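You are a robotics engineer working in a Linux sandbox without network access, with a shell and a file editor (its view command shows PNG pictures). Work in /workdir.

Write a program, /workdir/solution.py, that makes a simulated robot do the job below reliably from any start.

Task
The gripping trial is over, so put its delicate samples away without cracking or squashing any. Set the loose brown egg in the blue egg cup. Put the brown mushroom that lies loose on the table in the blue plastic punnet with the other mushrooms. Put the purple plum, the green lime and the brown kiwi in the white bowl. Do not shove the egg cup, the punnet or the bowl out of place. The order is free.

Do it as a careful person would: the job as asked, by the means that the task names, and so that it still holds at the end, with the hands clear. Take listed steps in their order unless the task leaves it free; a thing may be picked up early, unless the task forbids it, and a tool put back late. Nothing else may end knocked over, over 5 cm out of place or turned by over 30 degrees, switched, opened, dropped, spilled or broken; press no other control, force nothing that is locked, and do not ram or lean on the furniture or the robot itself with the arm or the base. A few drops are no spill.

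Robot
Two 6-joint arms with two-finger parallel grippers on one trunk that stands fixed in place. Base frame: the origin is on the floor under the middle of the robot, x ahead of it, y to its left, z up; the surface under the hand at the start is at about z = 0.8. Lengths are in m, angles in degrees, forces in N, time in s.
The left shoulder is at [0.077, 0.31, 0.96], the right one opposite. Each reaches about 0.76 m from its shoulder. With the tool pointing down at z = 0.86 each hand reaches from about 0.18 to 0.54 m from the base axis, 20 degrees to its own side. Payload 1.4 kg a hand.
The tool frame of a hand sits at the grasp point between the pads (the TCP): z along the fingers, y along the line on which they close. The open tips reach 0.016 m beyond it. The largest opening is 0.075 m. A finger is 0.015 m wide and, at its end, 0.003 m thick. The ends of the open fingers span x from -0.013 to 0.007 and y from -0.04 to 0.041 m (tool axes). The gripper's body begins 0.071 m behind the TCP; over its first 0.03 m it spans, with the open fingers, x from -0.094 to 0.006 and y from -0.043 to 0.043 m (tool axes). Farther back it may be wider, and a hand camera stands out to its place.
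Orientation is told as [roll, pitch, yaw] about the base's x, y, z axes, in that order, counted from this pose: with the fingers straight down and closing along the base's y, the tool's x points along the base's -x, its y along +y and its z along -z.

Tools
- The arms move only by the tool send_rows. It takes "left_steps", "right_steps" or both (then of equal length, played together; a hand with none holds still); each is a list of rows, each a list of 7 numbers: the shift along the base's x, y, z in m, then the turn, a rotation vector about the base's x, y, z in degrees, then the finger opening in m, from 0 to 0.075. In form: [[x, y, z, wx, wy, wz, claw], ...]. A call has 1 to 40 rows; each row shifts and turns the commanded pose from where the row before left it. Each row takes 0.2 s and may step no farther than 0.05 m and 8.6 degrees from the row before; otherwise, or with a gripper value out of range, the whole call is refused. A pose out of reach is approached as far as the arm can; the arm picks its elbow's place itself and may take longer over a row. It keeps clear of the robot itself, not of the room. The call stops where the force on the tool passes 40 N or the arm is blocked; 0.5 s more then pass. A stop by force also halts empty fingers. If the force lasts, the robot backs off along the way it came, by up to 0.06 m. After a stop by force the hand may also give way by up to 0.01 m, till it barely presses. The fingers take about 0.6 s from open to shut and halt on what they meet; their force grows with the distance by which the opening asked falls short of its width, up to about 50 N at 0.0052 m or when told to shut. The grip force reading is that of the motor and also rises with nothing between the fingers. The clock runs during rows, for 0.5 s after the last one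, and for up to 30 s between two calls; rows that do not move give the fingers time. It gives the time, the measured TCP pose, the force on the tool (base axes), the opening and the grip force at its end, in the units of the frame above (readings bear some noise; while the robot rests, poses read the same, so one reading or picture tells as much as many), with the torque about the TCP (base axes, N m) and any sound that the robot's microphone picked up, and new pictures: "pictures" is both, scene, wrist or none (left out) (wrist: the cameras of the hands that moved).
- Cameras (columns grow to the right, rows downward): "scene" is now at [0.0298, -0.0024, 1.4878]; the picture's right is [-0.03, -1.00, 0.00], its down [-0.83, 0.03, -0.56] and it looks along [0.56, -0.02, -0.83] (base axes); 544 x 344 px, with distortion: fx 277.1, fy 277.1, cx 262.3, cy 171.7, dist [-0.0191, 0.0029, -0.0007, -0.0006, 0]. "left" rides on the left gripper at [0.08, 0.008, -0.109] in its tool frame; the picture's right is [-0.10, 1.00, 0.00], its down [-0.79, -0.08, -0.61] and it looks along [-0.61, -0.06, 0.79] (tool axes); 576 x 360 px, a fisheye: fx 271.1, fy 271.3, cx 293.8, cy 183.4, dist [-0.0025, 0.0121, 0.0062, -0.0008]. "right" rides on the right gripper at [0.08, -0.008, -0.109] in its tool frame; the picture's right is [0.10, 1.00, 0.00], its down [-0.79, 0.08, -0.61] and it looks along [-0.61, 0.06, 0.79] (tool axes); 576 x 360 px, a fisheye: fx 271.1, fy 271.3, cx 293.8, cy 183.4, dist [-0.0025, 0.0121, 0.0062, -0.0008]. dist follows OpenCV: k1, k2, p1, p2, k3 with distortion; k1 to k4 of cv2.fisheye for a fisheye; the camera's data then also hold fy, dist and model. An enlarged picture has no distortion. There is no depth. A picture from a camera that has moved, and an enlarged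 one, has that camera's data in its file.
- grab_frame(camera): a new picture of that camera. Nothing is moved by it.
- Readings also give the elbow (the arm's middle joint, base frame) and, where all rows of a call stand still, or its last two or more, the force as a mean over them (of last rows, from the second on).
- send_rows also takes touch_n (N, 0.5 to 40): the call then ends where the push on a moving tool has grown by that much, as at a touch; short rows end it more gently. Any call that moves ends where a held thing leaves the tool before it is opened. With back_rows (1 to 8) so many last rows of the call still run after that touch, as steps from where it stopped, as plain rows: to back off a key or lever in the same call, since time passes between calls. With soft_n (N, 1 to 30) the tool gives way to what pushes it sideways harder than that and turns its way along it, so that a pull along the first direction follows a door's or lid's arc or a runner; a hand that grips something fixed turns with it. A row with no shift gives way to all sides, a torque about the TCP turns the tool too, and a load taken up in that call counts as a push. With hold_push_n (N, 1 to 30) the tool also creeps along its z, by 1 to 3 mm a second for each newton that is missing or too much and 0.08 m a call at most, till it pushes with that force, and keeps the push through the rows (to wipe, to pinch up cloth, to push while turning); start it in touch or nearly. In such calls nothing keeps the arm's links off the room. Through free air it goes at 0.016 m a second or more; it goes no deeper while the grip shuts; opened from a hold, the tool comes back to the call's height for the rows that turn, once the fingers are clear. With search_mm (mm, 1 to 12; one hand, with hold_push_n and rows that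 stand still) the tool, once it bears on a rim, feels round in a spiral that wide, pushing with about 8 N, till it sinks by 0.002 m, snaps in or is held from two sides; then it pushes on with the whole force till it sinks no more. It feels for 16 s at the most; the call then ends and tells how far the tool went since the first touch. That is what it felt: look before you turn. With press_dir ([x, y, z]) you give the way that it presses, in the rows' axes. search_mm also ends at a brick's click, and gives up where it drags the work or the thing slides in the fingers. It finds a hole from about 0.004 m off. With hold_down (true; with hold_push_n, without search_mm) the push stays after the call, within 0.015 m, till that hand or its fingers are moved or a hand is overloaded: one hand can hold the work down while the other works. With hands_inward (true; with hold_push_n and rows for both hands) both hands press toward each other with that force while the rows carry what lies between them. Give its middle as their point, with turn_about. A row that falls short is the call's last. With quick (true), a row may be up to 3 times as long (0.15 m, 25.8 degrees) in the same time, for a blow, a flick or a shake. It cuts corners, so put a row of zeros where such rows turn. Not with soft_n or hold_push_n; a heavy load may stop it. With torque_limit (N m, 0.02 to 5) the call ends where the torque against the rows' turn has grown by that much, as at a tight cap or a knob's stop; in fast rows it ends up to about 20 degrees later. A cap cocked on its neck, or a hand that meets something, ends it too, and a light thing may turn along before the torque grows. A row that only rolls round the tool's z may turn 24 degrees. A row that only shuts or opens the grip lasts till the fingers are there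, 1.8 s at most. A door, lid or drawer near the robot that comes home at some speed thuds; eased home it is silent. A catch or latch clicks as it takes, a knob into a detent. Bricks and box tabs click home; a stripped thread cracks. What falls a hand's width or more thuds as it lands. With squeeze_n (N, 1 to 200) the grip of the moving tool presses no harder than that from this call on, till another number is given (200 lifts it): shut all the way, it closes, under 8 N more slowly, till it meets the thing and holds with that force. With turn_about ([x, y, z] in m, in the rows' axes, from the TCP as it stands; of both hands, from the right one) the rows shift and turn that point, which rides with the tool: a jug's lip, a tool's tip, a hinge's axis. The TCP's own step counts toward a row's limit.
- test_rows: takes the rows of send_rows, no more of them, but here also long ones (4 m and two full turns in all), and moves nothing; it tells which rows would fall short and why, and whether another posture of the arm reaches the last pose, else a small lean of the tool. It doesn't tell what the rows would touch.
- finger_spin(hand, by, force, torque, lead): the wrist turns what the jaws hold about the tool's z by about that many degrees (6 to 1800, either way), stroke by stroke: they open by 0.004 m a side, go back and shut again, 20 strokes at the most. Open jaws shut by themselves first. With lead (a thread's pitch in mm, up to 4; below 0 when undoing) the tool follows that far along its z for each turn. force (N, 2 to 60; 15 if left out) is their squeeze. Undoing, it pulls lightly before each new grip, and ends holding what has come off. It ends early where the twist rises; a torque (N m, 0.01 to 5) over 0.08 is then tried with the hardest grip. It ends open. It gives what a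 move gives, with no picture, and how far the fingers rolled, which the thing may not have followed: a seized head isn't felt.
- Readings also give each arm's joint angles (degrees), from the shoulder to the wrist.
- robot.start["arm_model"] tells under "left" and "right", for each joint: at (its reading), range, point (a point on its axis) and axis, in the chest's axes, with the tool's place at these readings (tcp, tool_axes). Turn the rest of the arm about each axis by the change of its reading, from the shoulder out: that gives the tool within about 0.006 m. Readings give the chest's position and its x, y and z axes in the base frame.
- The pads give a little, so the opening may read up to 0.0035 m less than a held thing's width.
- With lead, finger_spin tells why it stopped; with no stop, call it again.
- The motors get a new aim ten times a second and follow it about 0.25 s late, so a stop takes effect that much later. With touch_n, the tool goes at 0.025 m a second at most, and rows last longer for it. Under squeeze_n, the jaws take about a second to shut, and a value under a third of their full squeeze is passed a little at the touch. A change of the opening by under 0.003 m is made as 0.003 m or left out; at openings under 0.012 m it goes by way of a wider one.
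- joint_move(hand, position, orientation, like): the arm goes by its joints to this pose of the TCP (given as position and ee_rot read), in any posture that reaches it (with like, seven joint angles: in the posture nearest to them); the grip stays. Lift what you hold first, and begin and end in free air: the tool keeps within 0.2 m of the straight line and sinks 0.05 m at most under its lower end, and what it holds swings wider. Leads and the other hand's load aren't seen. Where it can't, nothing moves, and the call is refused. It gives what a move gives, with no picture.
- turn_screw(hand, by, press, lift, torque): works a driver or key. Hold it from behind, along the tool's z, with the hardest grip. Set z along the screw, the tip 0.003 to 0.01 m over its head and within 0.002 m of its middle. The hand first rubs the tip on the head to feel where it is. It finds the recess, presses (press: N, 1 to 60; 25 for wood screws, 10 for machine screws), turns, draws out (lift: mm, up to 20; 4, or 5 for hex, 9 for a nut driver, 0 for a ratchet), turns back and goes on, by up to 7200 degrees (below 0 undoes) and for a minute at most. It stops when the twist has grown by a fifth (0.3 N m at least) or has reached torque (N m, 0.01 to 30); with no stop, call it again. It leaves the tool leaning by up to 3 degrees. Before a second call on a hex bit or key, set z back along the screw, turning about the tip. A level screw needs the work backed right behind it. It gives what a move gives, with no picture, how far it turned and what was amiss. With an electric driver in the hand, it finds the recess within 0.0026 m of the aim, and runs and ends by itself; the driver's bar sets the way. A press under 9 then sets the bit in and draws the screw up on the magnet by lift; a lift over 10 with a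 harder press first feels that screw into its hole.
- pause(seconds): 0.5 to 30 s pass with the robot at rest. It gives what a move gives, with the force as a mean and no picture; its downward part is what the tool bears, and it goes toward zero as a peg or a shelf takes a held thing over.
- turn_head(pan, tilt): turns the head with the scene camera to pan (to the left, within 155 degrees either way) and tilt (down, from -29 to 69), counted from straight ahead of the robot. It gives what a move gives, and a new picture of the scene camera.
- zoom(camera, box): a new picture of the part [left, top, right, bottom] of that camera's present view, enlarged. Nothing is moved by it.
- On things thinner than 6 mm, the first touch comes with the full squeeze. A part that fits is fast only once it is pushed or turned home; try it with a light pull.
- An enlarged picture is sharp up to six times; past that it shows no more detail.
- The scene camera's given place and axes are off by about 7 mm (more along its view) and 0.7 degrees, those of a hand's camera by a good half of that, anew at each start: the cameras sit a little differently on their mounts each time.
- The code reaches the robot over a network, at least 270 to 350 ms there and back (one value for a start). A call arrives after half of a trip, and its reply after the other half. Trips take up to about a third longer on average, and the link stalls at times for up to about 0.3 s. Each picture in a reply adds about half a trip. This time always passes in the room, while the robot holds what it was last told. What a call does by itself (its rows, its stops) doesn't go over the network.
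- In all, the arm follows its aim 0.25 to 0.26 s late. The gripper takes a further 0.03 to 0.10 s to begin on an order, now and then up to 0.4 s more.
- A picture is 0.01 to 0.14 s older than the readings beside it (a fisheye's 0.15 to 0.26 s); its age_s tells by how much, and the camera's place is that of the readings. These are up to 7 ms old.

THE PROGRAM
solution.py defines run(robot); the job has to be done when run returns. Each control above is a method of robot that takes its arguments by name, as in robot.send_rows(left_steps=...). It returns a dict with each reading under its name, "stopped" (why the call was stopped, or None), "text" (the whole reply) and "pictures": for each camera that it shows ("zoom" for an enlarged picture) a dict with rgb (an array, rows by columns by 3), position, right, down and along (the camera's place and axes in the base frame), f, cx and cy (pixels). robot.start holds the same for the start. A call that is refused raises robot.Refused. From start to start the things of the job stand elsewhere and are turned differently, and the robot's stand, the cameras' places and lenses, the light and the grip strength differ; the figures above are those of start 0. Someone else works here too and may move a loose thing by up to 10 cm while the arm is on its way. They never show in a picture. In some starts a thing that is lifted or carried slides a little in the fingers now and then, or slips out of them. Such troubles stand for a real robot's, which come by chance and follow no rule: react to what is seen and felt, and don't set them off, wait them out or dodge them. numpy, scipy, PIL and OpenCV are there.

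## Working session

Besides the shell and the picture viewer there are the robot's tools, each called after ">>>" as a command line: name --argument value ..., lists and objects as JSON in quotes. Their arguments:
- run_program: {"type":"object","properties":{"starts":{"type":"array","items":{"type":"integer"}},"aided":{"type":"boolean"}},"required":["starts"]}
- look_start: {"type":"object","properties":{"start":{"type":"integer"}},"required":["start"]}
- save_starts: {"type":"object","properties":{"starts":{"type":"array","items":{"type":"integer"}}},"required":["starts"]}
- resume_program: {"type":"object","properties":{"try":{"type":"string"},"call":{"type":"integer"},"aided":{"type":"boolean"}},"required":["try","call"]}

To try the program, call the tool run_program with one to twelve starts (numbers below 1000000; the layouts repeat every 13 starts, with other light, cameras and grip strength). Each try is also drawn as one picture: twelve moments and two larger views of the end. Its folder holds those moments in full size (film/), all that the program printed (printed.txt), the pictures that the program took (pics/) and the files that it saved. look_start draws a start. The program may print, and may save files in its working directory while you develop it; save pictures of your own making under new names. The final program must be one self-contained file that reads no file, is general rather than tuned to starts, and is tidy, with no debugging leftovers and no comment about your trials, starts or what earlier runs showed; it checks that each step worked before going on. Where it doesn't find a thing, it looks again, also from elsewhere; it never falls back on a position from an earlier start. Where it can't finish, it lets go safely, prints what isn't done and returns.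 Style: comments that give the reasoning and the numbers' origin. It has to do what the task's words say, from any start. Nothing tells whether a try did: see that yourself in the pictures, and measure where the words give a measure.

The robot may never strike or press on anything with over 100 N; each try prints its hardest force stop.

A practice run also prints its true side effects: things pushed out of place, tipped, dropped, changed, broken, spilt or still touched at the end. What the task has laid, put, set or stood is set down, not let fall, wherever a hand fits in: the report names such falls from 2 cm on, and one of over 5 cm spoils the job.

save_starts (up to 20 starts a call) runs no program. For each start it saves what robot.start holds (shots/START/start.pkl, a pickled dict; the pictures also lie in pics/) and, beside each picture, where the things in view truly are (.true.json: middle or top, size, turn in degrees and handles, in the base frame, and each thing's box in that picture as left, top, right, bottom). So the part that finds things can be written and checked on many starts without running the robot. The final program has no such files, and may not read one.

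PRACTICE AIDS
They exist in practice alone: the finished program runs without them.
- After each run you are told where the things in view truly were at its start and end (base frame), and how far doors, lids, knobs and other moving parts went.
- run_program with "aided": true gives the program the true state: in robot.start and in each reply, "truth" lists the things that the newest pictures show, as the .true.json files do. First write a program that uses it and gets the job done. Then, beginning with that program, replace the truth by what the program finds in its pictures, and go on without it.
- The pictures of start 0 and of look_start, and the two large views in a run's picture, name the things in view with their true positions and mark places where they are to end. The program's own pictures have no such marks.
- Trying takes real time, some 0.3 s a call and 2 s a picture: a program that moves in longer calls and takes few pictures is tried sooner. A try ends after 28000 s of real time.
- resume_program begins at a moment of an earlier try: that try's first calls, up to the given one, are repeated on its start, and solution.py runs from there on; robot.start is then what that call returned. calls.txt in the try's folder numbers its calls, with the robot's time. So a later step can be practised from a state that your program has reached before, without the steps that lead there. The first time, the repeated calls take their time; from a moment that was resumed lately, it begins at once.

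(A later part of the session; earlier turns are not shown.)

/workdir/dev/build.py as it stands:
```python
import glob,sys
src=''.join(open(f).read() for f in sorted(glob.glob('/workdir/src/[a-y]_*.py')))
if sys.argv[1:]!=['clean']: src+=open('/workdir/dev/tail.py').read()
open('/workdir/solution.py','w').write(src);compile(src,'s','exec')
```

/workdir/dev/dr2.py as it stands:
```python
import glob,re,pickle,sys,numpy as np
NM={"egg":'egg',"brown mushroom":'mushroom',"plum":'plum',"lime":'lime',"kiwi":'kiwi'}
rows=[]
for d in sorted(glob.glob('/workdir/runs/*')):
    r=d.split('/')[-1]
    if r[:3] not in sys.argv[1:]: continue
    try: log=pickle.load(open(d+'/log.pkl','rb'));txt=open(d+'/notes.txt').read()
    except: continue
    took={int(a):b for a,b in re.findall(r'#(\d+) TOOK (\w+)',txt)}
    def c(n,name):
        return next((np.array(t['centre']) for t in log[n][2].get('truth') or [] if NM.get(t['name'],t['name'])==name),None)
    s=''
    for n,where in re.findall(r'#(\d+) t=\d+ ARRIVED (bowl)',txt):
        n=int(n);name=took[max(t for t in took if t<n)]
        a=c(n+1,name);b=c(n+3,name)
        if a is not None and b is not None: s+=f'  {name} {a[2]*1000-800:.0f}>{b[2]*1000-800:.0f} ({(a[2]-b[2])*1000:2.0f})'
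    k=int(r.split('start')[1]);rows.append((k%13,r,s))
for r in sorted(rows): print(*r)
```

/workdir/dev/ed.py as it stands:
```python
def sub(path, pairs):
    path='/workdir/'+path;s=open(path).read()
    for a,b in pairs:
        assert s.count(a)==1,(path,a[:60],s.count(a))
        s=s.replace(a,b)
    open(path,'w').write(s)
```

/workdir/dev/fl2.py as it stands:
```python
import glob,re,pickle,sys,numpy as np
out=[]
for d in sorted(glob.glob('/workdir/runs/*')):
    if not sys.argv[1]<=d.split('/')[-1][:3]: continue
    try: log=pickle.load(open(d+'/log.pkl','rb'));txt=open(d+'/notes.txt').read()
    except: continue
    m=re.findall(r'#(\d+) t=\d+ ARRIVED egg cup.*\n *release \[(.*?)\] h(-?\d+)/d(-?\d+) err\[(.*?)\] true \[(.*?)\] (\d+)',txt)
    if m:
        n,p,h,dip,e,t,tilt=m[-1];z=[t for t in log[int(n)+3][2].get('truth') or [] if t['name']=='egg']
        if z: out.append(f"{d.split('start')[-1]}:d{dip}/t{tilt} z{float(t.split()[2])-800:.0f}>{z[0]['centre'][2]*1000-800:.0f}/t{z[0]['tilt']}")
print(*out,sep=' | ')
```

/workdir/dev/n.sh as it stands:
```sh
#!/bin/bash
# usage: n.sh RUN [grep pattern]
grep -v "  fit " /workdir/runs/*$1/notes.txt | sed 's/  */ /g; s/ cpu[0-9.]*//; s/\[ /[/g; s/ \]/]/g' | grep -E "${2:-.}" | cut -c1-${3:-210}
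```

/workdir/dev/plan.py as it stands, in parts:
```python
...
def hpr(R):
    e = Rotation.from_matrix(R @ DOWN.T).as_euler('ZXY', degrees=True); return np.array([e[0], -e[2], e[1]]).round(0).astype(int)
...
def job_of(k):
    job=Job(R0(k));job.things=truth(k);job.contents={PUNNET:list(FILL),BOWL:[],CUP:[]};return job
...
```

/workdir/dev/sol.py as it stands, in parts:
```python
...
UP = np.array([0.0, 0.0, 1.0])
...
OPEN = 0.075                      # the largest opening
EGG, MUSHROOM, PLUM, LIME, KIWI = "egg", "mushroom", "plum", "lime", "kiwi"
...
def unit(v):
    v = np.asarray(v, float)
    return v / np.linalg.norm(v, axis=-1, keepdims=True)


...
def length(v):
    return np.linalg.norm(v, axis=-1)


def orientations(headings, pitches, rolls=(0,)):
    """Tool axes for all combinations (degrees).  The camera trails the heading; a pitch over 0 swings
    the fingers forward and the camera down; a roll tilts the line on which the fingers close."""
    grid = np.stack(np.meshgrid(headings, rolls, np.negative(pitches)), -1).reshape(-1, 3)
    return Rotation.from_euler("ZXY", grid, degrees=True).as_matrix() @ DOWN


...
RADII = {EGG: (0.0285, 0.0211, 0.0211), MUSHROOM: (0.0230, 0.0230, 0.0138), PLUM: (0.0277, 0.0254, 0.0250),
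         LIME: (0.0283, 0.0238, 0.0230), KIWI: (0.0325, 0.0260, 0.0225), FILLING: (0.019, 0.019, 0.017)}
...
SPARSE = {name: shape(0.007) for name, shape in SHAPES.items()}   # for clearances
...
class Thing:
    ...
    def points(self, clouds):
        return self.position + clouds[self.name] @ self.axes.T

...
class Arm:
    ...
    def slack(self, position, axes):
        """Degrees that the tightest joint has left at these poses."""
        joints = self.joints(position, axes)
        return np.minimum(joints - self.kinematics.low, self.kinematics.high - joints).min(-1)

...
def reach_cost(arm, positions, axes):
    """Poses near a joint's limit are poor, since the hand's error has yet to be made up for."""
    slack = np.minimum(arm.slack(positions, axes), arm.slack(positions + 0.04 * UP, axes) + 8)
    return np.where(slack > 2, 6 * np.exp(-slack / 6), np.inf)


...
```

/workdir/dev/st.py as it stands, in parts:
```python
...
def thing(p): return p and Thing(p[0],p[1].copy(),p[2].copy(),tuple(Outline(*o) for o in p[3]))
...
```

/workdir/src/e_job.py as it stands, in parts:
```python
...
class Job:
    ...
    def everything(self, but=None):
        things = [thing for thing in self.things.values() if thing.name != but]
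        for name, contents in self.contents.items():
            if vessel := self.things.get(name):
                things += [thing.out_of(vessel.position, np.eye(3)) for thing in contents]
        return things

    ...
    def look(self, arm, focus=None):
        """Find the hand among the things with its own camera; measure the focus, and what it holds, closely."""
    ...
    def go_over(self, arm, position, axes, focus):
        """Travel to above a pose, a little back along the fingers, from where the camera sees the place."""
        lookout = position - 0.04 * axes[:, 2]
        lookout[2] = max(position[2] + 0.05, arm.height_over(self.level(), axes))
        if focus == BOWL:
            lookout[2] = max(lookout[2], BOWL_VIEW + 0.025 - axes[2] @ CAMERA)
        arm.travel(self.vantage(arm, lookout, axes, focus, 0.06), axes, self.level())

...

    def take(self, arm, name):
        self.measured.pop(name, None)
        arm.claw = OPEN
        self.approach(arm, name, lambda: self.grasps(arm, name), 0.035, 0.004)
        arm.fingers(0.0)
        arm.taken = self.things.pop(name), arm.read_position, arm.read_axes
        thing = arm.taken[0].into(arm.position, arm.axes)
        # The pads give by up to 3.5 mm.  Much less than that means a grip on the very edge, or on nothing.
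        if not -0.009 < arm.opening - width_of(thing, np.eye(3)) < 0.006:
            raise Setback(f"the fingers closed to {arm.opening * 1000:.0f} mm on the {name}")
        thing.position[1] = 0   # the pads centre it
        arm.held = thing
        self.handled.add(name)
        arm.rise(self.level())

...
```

>>> run_program --starts '[128,141,113,114,117,118,119,121,122,123]' --aided true

```text
start 128: the program ran to its end; ended at 272 s after 149 calls; force stops 0; side effects: none; picture: runs/028_start128/film.png
truly, at the start (base frame, m): egg middle [0.613, 0.182, 0.825], turned -68.0 degrees; egg cup middle [0.6, 0.29, 0.831], turned 50.0 degrees; brown mushroom middle [0.474, 0.111, 0.819], turned -130.0 degrees; mushroom punnet middle [0.588, 0.069, 0.825], turned -90.0 degrees; plum middle [0.561, -0.411, 0.827]; cereal bowl middle [0.578, -0.16, 0.834], turned -90.0 degrees; lime middle [0.456, -0.344, 0.824]; kiwi middle [0.448, -0.156, 0.823]; small brown mushroom middle [0.566, 0.132, 0.82], turned 109.0 degrees; white mushroom middle [0.608, 0.104, 0.819], turned 10.0 degrees; small brown mushroom middle [0.593, 0.045, 0.82], turned 43.0 degrees; small brown mushroom middle [0.562, 0.008, 0.821], turned -50.0 degrees; white mushroom middle [0.63, 0.039, 0.818], turned -133.0 degrees
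truly, at the end (base frame, m): egg middle [0.601, 0.29, 0.869], turned -70.0 degrees; egg cup middle [0.6, 0.29, 0.831], turned 50.0 degrees; brown mushroom middle [0.563, 0.079, 0.823], turned -145.0 degrees; mushroom punnet middle [0.588, 0.069, 0.825], turned -90.0 degrees; plum middle [0.565, -0.12, 0.854]; cereal bowl middle [0.578, -0.16, 0.834], turned -89.0 degrees; lime middle [0.55, -0.184, 0.845]; kiwi middle [0.601, -0.155, 0.836]; force gauge middle [0.511, -0.93, 1.042], slid to -0.0 (shut 0.0, open 0.065)
truly, parts that move: left soft finger upper link turns from 0 (shut) to 40 (open) degrees: -0.1 at the start, -0.1 to -0.1 on the way, -0.1 at the end; left soft finger tip turns from 0 (shut) to 40 (open) degrees: -0 at the start, -0 to -0 on the way, -0 at the end; left soft finger lower link turns from 0 (shut) to 40 (open) degrees: -0.1 at the start, -0.1 to -0.1 on the way, -0.1 at the end; left soft finger root turns from 0 (shut) to 40 (open) degrees: -0.2 at the start, -0.2 to -0.2 on the way, -0.2 at the end; air pump switch slides from 0 (shut) to 16 (open) mm: 0 at the start, 0 to 0 on the way, 0 at the end; right soft finger tip turns from 0 (shut) to 40 (open) degrees: -0 at the start, -0 to -0 on the way, -0 at the end; right soft finger upper link turns from 0 (shut) to 40 (open) degrees: -0.1 at the start, -0.1 to -0.1 on the way, -0.1 at the end; right soft finger lower link turns from 0 (shut) to 40 (open) degrees: -0.1 at the start, -0.1 to -0.1 on the way, -0.1 at the end
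the kiwi is in the bowl
the lime is in the bowl
the plum is in the bowl
the mushroom is in the punnet
the egg is in the egg cup

start 141: the program ran to its end; ended at 335 s after 169 calls; force stops 0; side effects: none; picture: runs/028_start141/film.png
truly, at the start (base frame, m): egg middle [0.613, 0.182, 0.825], turned -68.0 degrees; egg cup middle [0.6, 0.29, 0.831], turned 50.0 degrees; brown mushroom middle [0.474, 0.111, 0.819], turned -130.0 degrees; mushroom punnet middle [0.588, 0.069, 0.825], turned -90.0 degrees; plum middle [0.561, -0.411, 0.827]; cereal bowl middle [0.578, -0.16, 0.834], turned -90.0 degrees; lime middle [0.456, -0.344, 0.824]; kiwi middle [0.448, -0.156, 0.823]; small brown mushroom middle [0.566, 0.132, 0.82], turned 109.0 degrees; white mushroom middle [0.608, 0.104, 0.819], turned 10.0 degrees; small brown mushroom middle [0.593, 0.045, 0.82], turned 43.0 degrees; small brown mushroom middle [0.562, 0.008, 0.821], turned -50.0 degrees; white mushroom middle [0.63, 0.039, 0.818], turned -133.0 degrees
truly, at the end (base frame, m): egg middle [0.597, 0.291, 0.87], turned -54.0 degrees; egg cup middle [0.598, 0.291, 0.831], turned 50.0 degrees; brown mushroom middle [0.565, 0.079, 0.823], turned -4.0 degrees; mushroom punnet middle [0.588, 0.069, 0.825], turned -90.0 degrees; plum middle [0.578, -0.118, 0.857]; cereal bowl middle [0.578, -0.16, 0.834], turned -90.0 degrees; lime middle [0.545, -0.179, 0.846]; kiwi middle [0.601, -0.162, 0.835]; force gauge middle [0.511, -0.93, 1.042], slid to -0.0 (shut 0.0, open 0.065)
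truly, parts that move: left soft finger upper link turns from 0 (shut) to 40 (open) degrees: -0.1 at the start, -0.1 to -0.1 on the way, -0.1 at the end; left soft finger tip turns from 0 (shut) to 40 (open) degrees: -0 at the start, -0 to -0 on the way, -0 at the end; left soft finger lower link turns from 0 (shut) to 40 (open) degrees: -0.1 at the start, -0.1 to -0.1 on the way, -0.1 at the end; left soft finger root turns from 0 (shut) to 40 (open) degrees: -0.2 at the start, -0.2 to -0.2 on the way, -0.2 at the end; air pump switch slides from 0 (shut) to 16 (open) mm: 0 at the start, 0 to 0 on the way, 0 at the end; right soft finger tip turns from 0 (shut) to 40 (open) degrees: -0 at the start, -0 to -0 on the way, -0 at the end; right soft finger upper link turns from 0 (shut) to 40 (open) degrees: -0.1 at the start, -0.1 to -0.1 on the way, -0.1 at the end; right soft finger lower link turns from 0 (shut) to 40 (open) degrees: -0.1 at the start, -0.1 to -0.1 on the way, -0.1 at the end
the mushroom is not where it was; looking again
the kiwi is in the bowl
the lime is in the bowl
the plum is in the bowl
the mushroom is in the punnet
the egg is in the egg cup

start 113: the program ran to its end; ended at 315 s after 143 calls; force stops 0; side effects: none; picture: runs/028_start113/film.png
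truly, at the start (base frame, m): egg middle [0.462, 0.287, 0.819], turned -23.0 degrees; egg cup middle [0.417, 0.415, 0.831], turned -15.0 degrees; brown mushroom middle [0.386, 0.092, 0.819], turned -98.0 degrees; mushroom punnet middle [0.505, 0.169, 0.825], turned -90.0 degrees; plum middle [0.497, -0.268, 0.827]; cereal bowl middle [0.495, -0.06, 0.834], turned -90.0 degrees; lime middle [0.373, -0.223, 0.824]; kiwi middle [0.367, 0.011, 0.823]; small brown mushroom middle [0.483, 0.232, 0.82], turned 110.0 degrees; white mushroom middle [0.525, 0.204, 0.819], turned 11.0 degrees; small brown mushroom middle [0.48, 0.108, 0.821], turned -50.0 degrees; left soft finger upper link middle [0.705, -0.603, 0.885], turned to -0.1 degrees (shut 0.0, open 40.0); left soft finger lower link middle [0.705, -0.603, 0.862], turned to -0.1 degrees (shut 0.0, open 40.0); left soft finger tip middle [0.705, -0.604, 0.908], turned to -0.0 degrees (shut 0.0, open 40.0); left soft finger root middle [0.705, -0.603, 0.839], turned to -0.2 degrees (shut 0.0, open 40.0); small foam sheet middle [0.825, -0.304, 0.802], turned -90.0 degrees
truly, at the end (base frame, m): egg middle [0.413, 0.417, 0.861], turned -6.0 degrees; egg cup middle [0.414, 0.417, 0.831], turned -9.0 degrees; brown mushroom middle [0.476, 0.177, 0.823], turned 15.0 degrees; mushroom punnet middle [0.505, 0.169, 0.825], turned -90.0 degrees; plum middle [0.484, -0.02, 0.853]; cereal bowl middle [0.495, -0.06, 0.834], turned -90.0 degrees; lime middle [0.462, -0.066, 0.846]; kiwi middle [0.52, -0.059, 0.836]; force gauge middle [0.511, -0.83, 1.042], slid to -0.0 (shut 0.0, open 0.065)
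truly, parts that move: left soft finger upper link turns from 0 (shut) to 40 (open) degrees: -0.1 at the start, -0.1 to -0.1 on the way, -0.1 at the end; left soft finger lower link turns from 0 (shut) to 40 (open) degrees: -0.1 at the start, -0.1 to -0.1 on the way, -0.1 at the end; left soft finger tip turns from 0 (shut) to 40 (open) degrees: -0 at the start, -0 to -0 on the way, -0 at the end; left soft finger root turns from 0 (shut) to 40 (open) degrees: -0.2 at the start, -0.2 to -0.2 on the way, -0.2 at the end; force gauge slides from 0 (shut) to 65 (open) mm: -0 at the start, -0 to -0 on the way, -0 at the end; gauge power key slides from 0 (shut) to 2 (open) mm: -0 at the start, -0 to -0 on the way, -0 at the end
the kiwi is in the bowl
the lime is in the bowl
the plum is in the bowl
the mushroom is in the punnet
the egg is in the egg cup

start 114: the program ran to its end; ended at 265 s after 148 calls; force stops 0; side effects: none; picture: runs/028_start114/film.png
truly, at the start (base frame, m): egg middle [0.522, 0.222, 0.819], turned 10.0 degrees; egg cup middle [0.644, 0.322, 0.831], turned -142.0 degrees; brown mushroom middle [0.531, 0.016, 0.819], turned 12.0 degrees; mushroom punnet middle [0.683, 0.07, 0.825], turned -90.0 degrees; plum middle [0.658, -0.352, 0.827]; cereal bowl middle [0.672, -0.148, 0.834], turned -166.0 degrees; lime middle [0.477, -0.215, 0.824]; kiwi middle [0.515, -0.067, 0.823]; small brown mushroom middle [0.661, 0.133, 0.82], turned 109.0 degrees; white mushroom middle [0.703, 0.105, 0.819], turned 10.0 degrees; small brown mushroom middle [0.688, 0.045, 0.82], turned 42.0 degrees; small brown mushroom middle [0.658, 0.009, 0.821], turned -50.0 degrees; white mushroom middle [0.725, 0.04, 0.818], turned -132.0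 degrees
truly, at the end (base frame, m): egg middle [0.645, 0.322, 0.859], turned -31.0 degrees; egg cup middle [0.644, 0.322, 0.831], turned -142.0 degrees; brown mushroom middle [0.665, 0.082, 0.823], turned 31.0 degrees; mushroom punnet middle [0.683, 0.07, 0.825], turned -90.0 degrees; plum middle [0.65, -0.117, 0.851]; cereal bowl middle [0.672, -0.148, 0.834], turned -166.0 degrees; lime middle [0.646, -0.168, 0.84]; kiwi middle [0.694, -0.141, 0.836]
truly, parts that move: left soft finger upper link turns from 0 (shut) to 40 (open) degrees: -0.1 at the start, -0.1 to -0.1 on the way, -0.1 at the end; left soft finger tip turns from 0 (shut) to 40 (open) degrees: -0 at the start, -0 to -0 on the way, -0 at the end; left soft finger lower link turns from 0 (shut) to 40 (open) degrees: -0.1 at the start, -0.1 to -0.1 on the way, -0.1 at the end; left soft finger root turns from 0 (shut) to 40 (open) degrees: -0.2 at the start, -0.2 to -0.2 on the way, -0.2 at the end
the kiwi is in the bowl
the lime is in the bowl
the plum is in the bowl
the mushroom is in the punnet
the egg is in the egg cup

start 117: the program ran to its end; ended at 282 s after 144 calls; force stops 0; side effects: none; picture: runs/028_start117/film.png
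truly, at the start (base frame, m): egg middle [0.486, 0.345, 0.819], turned 170.0 degrees; egg cup middle [0.469, 0.204, 0.831], turned -169.0 degrees; brown mushroom middle [0.377, 0.164, 0.819], turned -33.0 degrees; mushroom punnet middle [0.578, 0.07, 0.825], turned -90.0 degrees; plum middle [0.553, -0.389, 0.827]; cereal bowl middle [0.581, -0.185, 0.834], turned 90.0 degrees; lime middle [0.442, -0.404, 0.824]; kiwi middle [0.404, -0.179, 0.823]; small brown mushroom middle [0.553, 0.009, 0.821], turned -50.0 degrees; small brown mushroom middle [0.583, 0.045, 0.82], turned 42.0 degrees; white mushroom middle [0.62, 0.04, 0.818], turned -132.0 degrees; small brown mushroom middle [0.556, 0.133, 0.82], turned 109.0 degrees
truly, at the end (base frame, m): egg middle [0.47, 0.204, 0.859], turned 165.0 degrees; egg cup middle [0.469, 0.204, 0.831], turned -169.0 degrees; brown mushroom middle [0.55, 0.079, 0.822], turned 56.0 degrees; mushroom punnet middle [0.578, 0.07, 0.825], turned -90.0 degrees; plum middle [0.575, -0.224, 0.854]; cereal bowl middle [0.581, -0.185, 0.834], turned 90.0 degrees; lime middle [0.548, -0.182, 0.846]; kiwi middle [0.606, -0.182, 0.836]
truly, parts that move: left soft finger upper link turns from 0 (shut) to 40 (open) degrees: -0.1 at the start, -0.1 to -0.1 on the way, -0.1 at the end; left soft finger tip turns from 0 (shut) to 40 (open) degrees: -0 at the start, -0 to -0 on the way, -0 at the end; left soft finger lower link turns from 0 (shut) to 40 (open) degrees: -0.1 at the start, -0.1 to -0.1 on the way, -0.1 at the end; left soft finger root turns from 0 (shut) to 40 (open) degrees: -0.2 at the start, -0.2 to -0.2 on the way, -0.2 at the end; air pump switch slides from 0 (shut) to 16 (open) mm: 0 at the start, 0 to 0 on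 the way, 0 at the end; right soft finger tip turns from 0 (shut) to 40 (open) degrees: -0 at the start, -0 to -0 on the way, -0 at the end; right soft finger upper link turns from 0 (shut) to 40 (open) degrees: -0.1 at the start, -0.1 to -0.1 on the way, -0.1 at the end; force gauge slides from 0 (shut) to 65 (open) mm: -0 at the start, -0 to -0 on the way, -0 at the end
the kiwi is in the bowl
the lime is in the bowl
the plum is in the bowl
the mushroom is in the punnet
the egg is in the egg cup

start 118: the program ran to its end; ended at 270 s after 144 calls; force stops 0; side effects: plum was let fall 3 cm into its place; picture: runs/028_start118/film.png
truly, at the start (base frame, m): egg middle [0.606, 0.235, 0.819], turned 65.0 degrees; egg cup middle [0.597, 0.389, 0.831], turned -69.0 degrees; brown mushroom middle [0.554, 0.007, 0.819], turned 30.0 degrees; mushroom punnet middle [0.687, 0.12, 0.825], turned -90.0 degrees; plum middle [0.641, -0.36, 0.827]; cereal bowl middle [0.677, -0.11, 0.834], turned -90.0 degrees; lime middle [0.586, -0.282, 0.824]; kiwi middle [0.502, -0.09, 0.823]; small brown mushroom middle [0.665, 0.183, 0.82], turned 109.0 degrees; white mushroom middle [0.707, 0.155, 0.819], turned 10.0 degrees; small brown mushroom middle [0.662, 0.059, 0.821], turned -50.0 degrees; small brown mushroom middle [0.692, 0.095, 0.82], turned 42.0 degrees; white mushroom middle [0.729, 0.09, 0.818], turned -132.0 degrees
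truly, at the end (base frame, m): egg middle [0.598, 0.389, 0.859], turned -169.0 degrees; egg cup middle [0.598, 0.389, 0.831], turned -69.0 degrees; brown mushroom middle [0.664, 0.132, 0.823], turned 55.0 degrees; mushroom punnet middle [0.687, 0.12, 0.825], turned -90.0 degrees; plum middle [0.68, -0.147, 0.847]; cereal bowl middle [0.677, -0.11, 0.834], turned -90.0 degrees; lime middle [0.644, -0.113, 0.847]; kiwi middle [0.697, -0.096, 0.836]; force gauge middle [0.611, -0.88, 1.042], slid to -0.0 (shut 0.0, open 0.065)
truly, parts that move: left soft finger upper link turns from 0 (shut) to 40 (open) degrees: -0.1 at the start, -0.1 to -0.1 on the way, -0.1 at the end; left soft finger tip turns from 0 (shut) to 40 (open) degrees: -0 at the start, -0 to -0 on the way, -0 at the end; left soft finger lower link turns from 0 (shut) to 40 (open) degrees: -0.1 at the start, -0.1 to -0.1 on the way, -0.1 at the end; left soft finger root turns from 0 (shut) to 40 (open) degrees: -0.2 at the start, -0.2 to -0.2 on the way, -0.2 at the end; right soft finger tip turns from 0 (shut) to 40 (open) degrees: -0 at the start, -0 to -0 on the way, -0 at the end; right soft finger upper link turns from 0 (shut) to 40 (open) degrees: -0.1 at the start, -0.1 to -0.1 on the way, -0.1 at the end; air pump switch slides from 0 (shut) to 16 (open) mm: 0 at the start, 0 to 0 on the way, 0 at the end; right soft finger lower link turns from 0 (shut) to 40 (open) degrees: -0.1 at the start, -0.1 to -0.1 on the way, -0.1 at the end
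the kiwi is in the bowl
the lime is in the bowl
the plum is in the bowl
the mushroom is in the punnet
the egg is in the egg cup

start 119: the program ran to its end; ended at 303 s after 151 calls; force stops 0; side effects: none; picture: runs/028_start119/film.png
truly, at the start (base frame, m): egg middle [0.507, 0.402, 0.819], turned -163.0 degrees; egg cup middle [0.618, 0.268, 0.831], turned 53.0 degrees; brown mushroom middle [0.421, 0.125, 0.819], turned -179.0 degrees; mushroom punnet middle [0.624, 0.12, 0.825], turned -90.0 degrees; plum middle [0.577, -0.343, 0.827]; cereal bowl middle [0.632, -0.064, 0.834], turned 2.0 degrees; lime middle [0.662, -0.272, 0.824]; kiwi middle [0.505, 0.064, 0.823]; small brown mushroom middle [0.599, 0.059, 0.821], turned -50.0 degrees
truly, at the end (base frame, m): egg middle [0.618, 0.268, 0.86], turned -89.0 degrees; egg cup middle [0.618, 0.268, 0.831], turned 53.0 degrees; brown mushroom middle [0.591, 0.138, 0.823], turned -167.0 degrees; mushroom punnet middle [0.624, 0.12, 0.825], turned -90.0 degrees; plum middle [0.546, -0.043, 0.853]; cereal bowl middle [0.547, -0.084, 0.834], turned 5.0 degrees; lime middle [0.508, -0.084, 0.847]; kiwi middle [0.562, -0.096, 0.834]; force gauge middle [0.561, -0.88, 1.042], slid to -0.0 (shut 0.0, open 0.065)
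truly, parts that move: force gauge slides from 0 (shut) to 65 (open) mm: -0 at the start, -0 to -0 on the way, -0 at the end; gauge power key slides from 0 (shut) to 2 (open) mm: -0 at the start, -0 to -0 on the way, -0 at the end; gauge zero key slides from 0 (shut) to 2 (open) mm: -0 at the start, -0 to -0 on the way, -0 at the end; left soft finger tip turns from 0 (shut) to 40 (open) degrees: -0 at the start, -0 to -0 on the way, -0 at the end; left soft finger upper link turns from 0 (shut) to 40 (open) degrees: -0.1 at the start, -0.1 to -0.1 on the way, -0.1 at the end; left soft finger lower link turns from 0 (shut) to 40 (open) degrees: -0.1 at the start, -0.1 to -0.1 on the way, -0.1 at the end; left soft finger root turns from 0 (shut) to 40 (open) degrees: -0.2 at the start, -0.2 to -0.2 on the way, -0.2 at the end; right soft finger lower link turns from 0 (shut) to 40 (open) degrees: -0.1 at the start, -0.1 to -0.1 on the way, -0.1 at the end
the bowl is not where it was; looking again
the kiwi is in the bowl
the lime is in the bowl
the plum is in the bowl
the mushroom is in the punnet
the egg is in the egg cup

start 121: the program ran to its end; ended at 292 s after 146 calls; force stops 0; side effects: none; picture: runs/028_start121/film.png
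truly, at the start (base frame, m): egg middle [0.412, 0.438, 0.819], turned -73.0 degrees; egg cup middle [0.432, 0.351, 0.831], turned -112.0 degrees; brown mushroom middle [0.435, 0.277, 0.819], turned -5.0 degrees; mushroom punnet middle [0.54, 0.153, 0.825], turned -90.0 degrees; plum middle [0.505, -0.223, 0.827]; cereal bowl middle [0.53, -0.09, 0.834], turned 90.0 degrees; lime middle [0.468, -0.334, 0.824]; kiwi middle [0.395, 0.055, 0.823]; small brown mushroom middle [0.518, 0.216, 0.82], turned 109.0 degrees; white mushroom middle [0.56, 0.188, 0.819], turned 10.0 degrees; small brown mushroom middle [0.545, 0.128, 0.82], turned 42.0 degrees; small brown mushroom middle [0.515, 0.092, 0.821], turned -50.0 degrees; white mushroom middle [0.582, 0.123, 0.818], turned -132.0 degrees
truly, at the end (base frame, m): egg middle [0.432, 0.351, 0.868], turned 105.0 degrees; egg cup middle [0.432, 0.351, 0.831], turned -114.0 degrees; brown mushroom middle [0.504, 0.154, 0.822], turned 43.0 degrees; mushroom punnet middle [0.54, 0.153, 0.825], turned -90.0 degrees; plum middle [0.531, -0.047, 0.861]; cereal bowl middle [0.53, -0.09, 0.834], turned 90.0 degrees; lime middle [0.497, -0.099, 0.85]; kiwi middle [0.552, -0.087, 0.835]; force gauge middle [0.511, -0.88, 1.042], slid to -0.0 (shut 0.0, open 0.065)
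truly, parts that move: left soft finger upper link turns from 0 (shut) to 40 (open) degrees: -0.1 at the start, -0.1 to -0.1 on the way, -0.1 at the end; left soft finger tip turns from 0 (shut) to 40 (open) degrees: -0 at the start, -0 to -0 on the way, -0 at the end; left soft finger lower link turns from 0 (shut) to 40 (open) degrees: -0.1 at the start, -0.1 to -0.1 on the way, -0.1 at the end; left soft finger root turns from 0 (shut) to 40 (open) degrees: -0.2 at the start, -0.2 to -0.2 on the way, -0.2 at the end; force gauge slides from 0 (shut) to 65 (open) mm: -0 at the start, -0 to -0 on the way, -0 at the end
the kiwi is in the bowl
the lime is in the bowl
the plum is in the bowl
the mushroom is in the punnet
the egg is in the egg cup

start 122: the program ran to its end; ended at 288 s after 151 calls; force stops 0; side effects: none; picture: runs/028_start122/film.png
truly, at the start (base frame, m): egg middle [0.47, 0.333, 0.819], turned 2.0 degrees; egg cup middle [0.667, 0.366, 0.831], turned 27.0 degrees; brown mushroom middle [0.497, 0.241, 0.819], turned -6.0 degrees; mushroom punnet middle [0.622, 0.17, 0.825], turned -90.0 degrees; plum middle [0.666, -0.333, 0.827]; cereal bowl middle [0.574, -0.047, 0.834], turned 67.0 degrees; lime middle [0.475, -0.242, 0.824]; kiwi middle [0.451, 0.124, 0.823]; small brown mushroom middle [0.6, 0.233, 0.82], turned 109.0 degrees; white mushroom middle [0.642, 0.205, 0.819], turned 10.0 degrees; small brown mushroom middle [0.597, 0.109, 0.821], turned -50.0 degrees; small brown mushroom middle [0.627, 0.145, 0.82], turned 42.0 degrees; white mushroom middle [0.664, 0.14, 0.818], turned -132.0 degrees
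truly, at the end (base frame, m): egg middle [0.667, 0.366, 0.859], turned -31.0 degrees; egg cup middle [0.667, 0.366, 0.831], turned 27.0 degrees; brown mushroom middle [0.586, 0.165, 0.822], turned 20.0 degrees; mushroom punnet middle [0.622, 0.17, 0.825], turned -90.0 degrees; plum middle [0.576, -0.005, 0.862]; cereal bowl middle [0.574, -0.047, 0.834], turned 67.0 degrees; lime middle [0.538, -0.06, 0.852]; kiwi middle [0.589, -0.046, 0.833]; force gauge middle [0.561, -0.83, 1.042], slid to -0.0 (shut 0.0, open 0.065)
truly, parts that move: force gauge slides from 0 (shut) to 65 (open) mm: -0 at the start, -0 to -0 on the way, -0 at the end; left soft finger tip turns from 0 (shut) to 40 (open) degrees: -0 at the start, -0 to -0 on the way, -0 at the end; left soft finger upper link turns from 0 (shut) to 40 (open) degrees: -0.1 at the start, -0.1 to -0.1 on the way, -0.1 at the end; left soft finger lower link turns from 0 (shut) to 40 (open) degrees: -0.1 at the start, -0.1 to -0.1 on the way, -0.1 at the end; left soft finger root turns from 0 (shut) to 40 (open) degrees: -0.2 at the start, -0.2 to -0.2 on the way, -0.2 at the end; air pump switch slides from 0 (shut) to 16 (open) mm: 0 at the start, 0 to 0 on the way, 0 at the end; right soft finger tip turns from 0 (shut) to 40 (open) degrees: -0 at the start, -0 to -0 on the way, -0 at the end; right soft finger upper link turns from 0 (shut) to 40 (open) degrees: -0.1 at the start, -0.1 to -0.1 on the way, -0.1 at the end
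the kiwi is in the bowl
the lime is in the bowl
the plum is in the bowl
the mushroom is in the punnet
the egg is in the egg cup

start 123: the program ran to its end; ended at 303 s after 146 calls; force stops 0; side effects: none; picture: runs/028_start123/film.png
truly, at the start (base frame, m): egg middle [0.468, 0.318, 0.819], turned -148.0 degrees; egg cup middle [0.618, 0.282, 0.831], turned 63.0 degrees; brown mushroom middle [0.451, 0.044, 0.819], turned 145.0 degrees; mushroom punnet middle [0.59, 0.086, 0.825], turned -90.0 degrees; plum middle [0.631, -0.36, 0.827]; cereal bowl middle [0.58, -0.144, 0.834], turned -90.0 degrees; lime middle [0.541, -0.379, 0.824]; kiwi middle [0.434, -0.121, 0.823]; small brown mushroom middle [0.565, 0.025, 0.821], turned -50.0 degrees; small brown mushroom middle [0.595, 0.061, 0.82], turned 42.0 degrees; white mushroom middle [0.632, 0.056, 0.818], turned -132.0 degrees; small brown mushroom middle [0.568, 0.149, 0.82], turned 109.0 degrees
truly, at the end (base frame, m): egg middle [0.618, 0.282, 0.859], turned -50.0 degrees; egg cup middle [0.618, 0.282, 0.831], turned 64.0 degrees; brown mushroom middle [0.563, 0.096, 0.823], turned -105.0 degrees; mushroom punnet middle [0.59, 0.086, 0.825], turned -90.0 degrees; plum middle [0.565, -0.177, 0.849]; cereal bowl middle [0.58, -0.144, 0.834], turned -91.0 degrees; lime middle [0.543, -0.132, 0.853]; kiwi middle [0.596, -0.139, 0.833]; force gauge middle [0.561, -0.88, 1.042], slid to -0.0 (shut 0.0, open 0.065)
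truly, parts that move: left soft finger upper link turns from 0 (shut) to 40 (open) degrees: -0.1 at the start, -0.1 to -0.1 on the way, -0.1 at the end; left soft finger tip turns from 0 (shut) to 40 (open) degrees: -0 at the start, -0 to -0 on the way, -0 at the end; left soft finger lower link turns from 0 (shut) to 40 (open) degrees: -0.1 at the start, -0.1 to -0.1 on the way, -0.1 at the end; left soft finger root turns from 0 (shut) to 40 (open) degrees: -0.2 at the start, -0.2 to -0.2 on the way, -0.2 at the end; right soft finger tip turns from 0 (shut) to 40 (open) degrees: -0 at the start, -0 to -0 on the way, -0 at the end; right soft finger upper link turns from 0 (shut) to 40 (open) degrees: -0.1 at the start, -0.1 to -0.1 on the way, -0.1 at the end; right soft finger lower link turns from 0 (shut) to 40 (open) degrees: -0.1 at the start, -0.1 to -0.1 on the way, -0.1 at the end; right soft finger root turns from 0 (shut) to 40 (open) degrees: -0.2 at the start, -0.2 to -0.2 on the way, -0.2 at the end
the kiwi is in the bowl
the lime is in the bowl
the plum is in the bowl
the mushroom is in the punnet
the egg is in the egg cup
```

```bash
cd /workdir/dev; python fl2.py 028; python dr2.py 028; ./n.sh 028_start141 "" 200 | grep -v -E "! approach|! take|!! step" | sed -n '/cost left mushroom/,$p'; ./n.sh 028_start113 "egg" 200 | tail -7
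```

```text
113:d87/t179 z72>61/t168 | 114:d87/t177 z73>59/t173 | 117:d86/t177 z71>59/t174 | 118:d83/t177 z72>59/t179 | 119:d88/t177 z73>60/t172 | 121:d-83/t6 z80>68/t1 | 122:d88/t179 z73>59/t175 | 123:d89/t180 z73>59/t174 | 128:d-83/t3 z76>69/t6 | 141:d-76/t11 z87>70/t14
0 028_start117   kiwi 41>36 ( 5)  lime 49>47 ( 2)  plum 66>54 (12)
1 028_start118   kiwi 51>36 (15)  lime 60>47 (13)  plum 81>47 (34)
2 028_start119   kiwi 41>34 ( 7)  lime 54>47 ( 7)  plum 62>53 ( 9)
4 028_start121   kiwi 43>35 ( 8)  lime 52>50 ( 2)  plum 63>61 ( 2)
5 028_start122   kiwi 45>33 (12)  lime 62>52 (10)  plum 69>62 ( 7)
6 028_start123   kiwi 42>33 ( 9)  lime 62>55 ( 7)  plum 68>49 (19)
9 028_start113   kiwi 44>36 ( 8)  lime 50>46 ( 4)  plum 57>53 ( 4)
10 028_start114   kiwi 50>36 (14)  lime 63>40 (23)  plum 76>51 (25)
11 028_start128   kiwi 45>36 ( 9)  lime 52>46 ( 6)  plum 64>54 (10)
11 028_start141   kiwi 42>35 ( 7)  lime 60>46 (14)  plum 65>57 ( 8)
 cost left mushroom 11.1
 cost right mushroom 12.7
#100 t=187 look left mushroom at[451. 100.6 911.2][-2. 7. 4.] shift[-7.4 0.6 -8.7] twist[4.6 3.3 -2.1] h-0/d-6 err[-8.2 -11.4 0.1]
#103 ! look the mushroom is not where it was
#107 t=201 SURVEY done ['kiwi', 'lime', 'plum'] {'punnet': 5, 'bowl': 3, 'egg cup': 0}
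 mushroom [453.9 18.7 823.8] h-0/d-4 err[-8.1 -8.3 0.]
 cost left mushroom 9.7
 cost right mushroom 18.5
#111 t=212 look left mushroom at[457.4 26.2 915.8][-140. 1. -0.] shift[-5.1 6. -9.9] twist[4.7 3.5 -2.2] h-0/d-3 err[-7.9 -8.7 0.1]
#115 t=216 look left mushroom at[457.1 21.5 856.4][-140. -0. -0.] shift[-5.1 5.5 -10.6] twist[5.1 3.5 -2.4] h-0/d-2 err[-7.5 -8.9 0.1]
#116 t=221 ARRIVED mushroom at[458.7 21.7 823.4][-140. -0. 0.]
#119 TOOK mushroom opening 0.0444 held [-4.9 0. -6.1]
#123 t=240 look left punnet at[524.6 68.8 905.8][-10. 19. 0.] shift[-8.3 2.1 -16.7] twist[4.4 3.8 -2.5] h0/d-0 err[-11.6 -7.6 0.1] held[-2.6 -0.3 -4.5] err[-9.5 -6.7 -3.9]
#126 t=246 look left punnet at[542.8 69.7 857.2][-10. 20. 0.] shift[-9.5 0.4 -15.8] twist[4.9 3.7 -2.5] h0/d-0 err[-10.8 -7.6 0.1] held[-2.6 -0.3 -4.5] err[-10.4 -7.8 -1.5]
#127 t=251 ARRIVED punnet at[546. 72.3 826.6][-10. 20. 0.]
 release [546.8 71.8 831.7] h128/d14 err[-11.2 -8.2 -4.1] true [558. 80. 835.8] 20
#133 inspect punnet head 6 mushroom[-9.3 16.8 19.]err[13.7 6.8 -8.8]
#133 t=263 SURVEY done ['kiwi', 'lime', 'mushroom', 'plum'] {'punnet': 6, 'bowl': 3, 'egg cup': 0}
 cost left egg 31.7
 cost right egg inf
 vacancy head bowl 0.13
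#137 t=270 look left egg at[588. 166. 919.9][105. -5. -6.] shift[-18.9 -10.7 -18.8] twist[5.1 5. -2.4] h-87/d7 err[-9.2 -13. -4.5]
 vacancy head bowl 0.12
#141 t=274 look left egg at[599.9 174.7 854.4][100. -4. -6.] shift[-18.4 -10.5 -18.2] twist[4.6 5.2 -2.4] h-93/d10 err[-10.4 -14.2 -4.5]
#145 t=282 ARRIVED egg at[604.9 171.1 834.5][95. -5. -6.]
#148 TOOK egg opening 0.0416 held [2.1 0. 14.2]
#152 t=300 look left egg cup at[532.8 290.7 949.8][-10. 68. -13.] shift[-11.3 -13.3 -26.] twist[1.7 3.1 0.6] h0/d-0 err[-9. -10. 0.1] held[-7.9 0.1 21.9] err[-11.3 -10.4 0.8]
#157 t=315 look left egg cup at[611.1 273. 979.3][117. -65. 0.] shift[0.6 -22.2 -21.5] twist[0.7 3.2 -0.9] h0/d-0 err[-11.6 -10.5 0.] held[-7.9 0.1 21.9] err[-7.5 -13.9 -14.]
#160 t=318 look left egg cup at[579.6 293.9 911.8][118. -66. 0.] shift[1.5 -21.6 -20.] twist[-0.2 3.2 -0.7] h0/d-0 err[-11.5 -11.1 0.] held[-7.9 0.1 21.9] err[-7.7 -13.1 -14.2]
#161 t=321 ARRIVED egg cup at[580.5 292.1 888.5][117. -66. -0.]
 release [588.1 277.1 872.4] h-97/d-76 err[-7.9 -14.9 -14.6] true [596. 292. 887.] 11
#169 inspect egg cup head 1 egg[0. 0. 68.5]err[1. 0. -1.5]
#169 t=333 SURVEY done ['egg', 'kiwi', 'lime', 'mushroom', 'plum'] {'punnet': 6, 'bowl': 3, 'egg cup': 1}
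 punnet [576.5 59.4 800.] h0/d-0 err[-11.5 -9.6 0.]
 egg cup [587.2 276.4 800.] h0/d-0 err[-10.8 -14.6 0.]
real 753
#129 TOOK egg opening 0.0414 held [-8.2 0. 2.]
#132 t=295 look left egg cup at[449.7 347. 944.6][-75. -46. 9.] shift[5.1 -12.3 4.3] twist[-0.7 1.3 -2.3] h0/d-0 err[3.6 -15. -0.] held[-7.6 -1. 2.1] err[-0.3 -14.6 3.6]
#135 t=298 look left egg cup at[436.6 385.4 906.5][-75. -45. 10.] shift[6.5 -13.8 3.5] twist[-0.9 1.2 -2.3] h0/d-0 err[2.3 -13.6 0.] held[-7.6 -1.1 2.] err[0.7 -14.3 3.6]
#136 t=302 ARRIVED egg cup at[418.9 405.2 882.8][-74. -46. 10.]
#143 inspect egg cup head 1 egg[0. 0. 68.5]err[1. 0. 7.5]
#143 t=314 SURVEY done ['egg', 'kiwi', 'lime', 'mushroom', 'plum'] {'punnet': 6, 'bowl': 3, 'egg cup': 1}
 egg cup [417. 402.5 800.] h0/d-0 err[3. -14.5 0.]
```

```bash
cd /workdir/dev; python - <<'E'
from ed import sub
sub('src/e_job.py',[
("""    def take(self, arm, name):
        self.measured.pop(name, None)
        arm.claw = OPEN
""","""    def look_past_neighbour(self, arm):
        \"\"\"An egg may lean on a neighbour that hides its tip; only from the open side can that be told.\"\"\"
        middle = self.things[EGG].position
        ways = np.vstack([thing.points(SPARSE) for thing in self.everything(but=EGG)]) - middle
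        way = ways[length(ways).argmin()]
        if length(way) < RADII[EGG][0] + 0.015:
            axes = orientations(np.arange(-180, 180, 15), (20, 35, 50))
            # The camera stands out along the tool's x.
            costs = 10 * axes[:, :2, 0] @ unit(way[:2]) + reach_cost(arm, middle + 0.06 * UP, axes)
            self.go_over(arm, middle, axes[costs.argmin()], EGG)
            self.look(arm, EGG)

    def take(self, arm, name):
        self.measured.pop(name, None)
        arm.claw = OPEN
        if name == EGG:
            self.look_past_neighbour(arm)
"""),
])
E
python - <<'E'
from plan import *
for k in range(13):
    job=job_of(k)
    if EGG not in job.things: continue
    for n in (KIWI,LIME,PLUM,MUSHROOM): job.things.pop(n,None)
    job.go_over=lambda arm,p,a,f:print(k,hpr(a),arm.slack(p+.08*UP,a).round());job.look=lambda *a:None
    job.look_past_neighbour(job.arms[0])
E
python build.py
```

```text
1 [-45  35   0] 19.0
9 [-90  20   0] 22.0
11 [-60  50   0] 26.0
```

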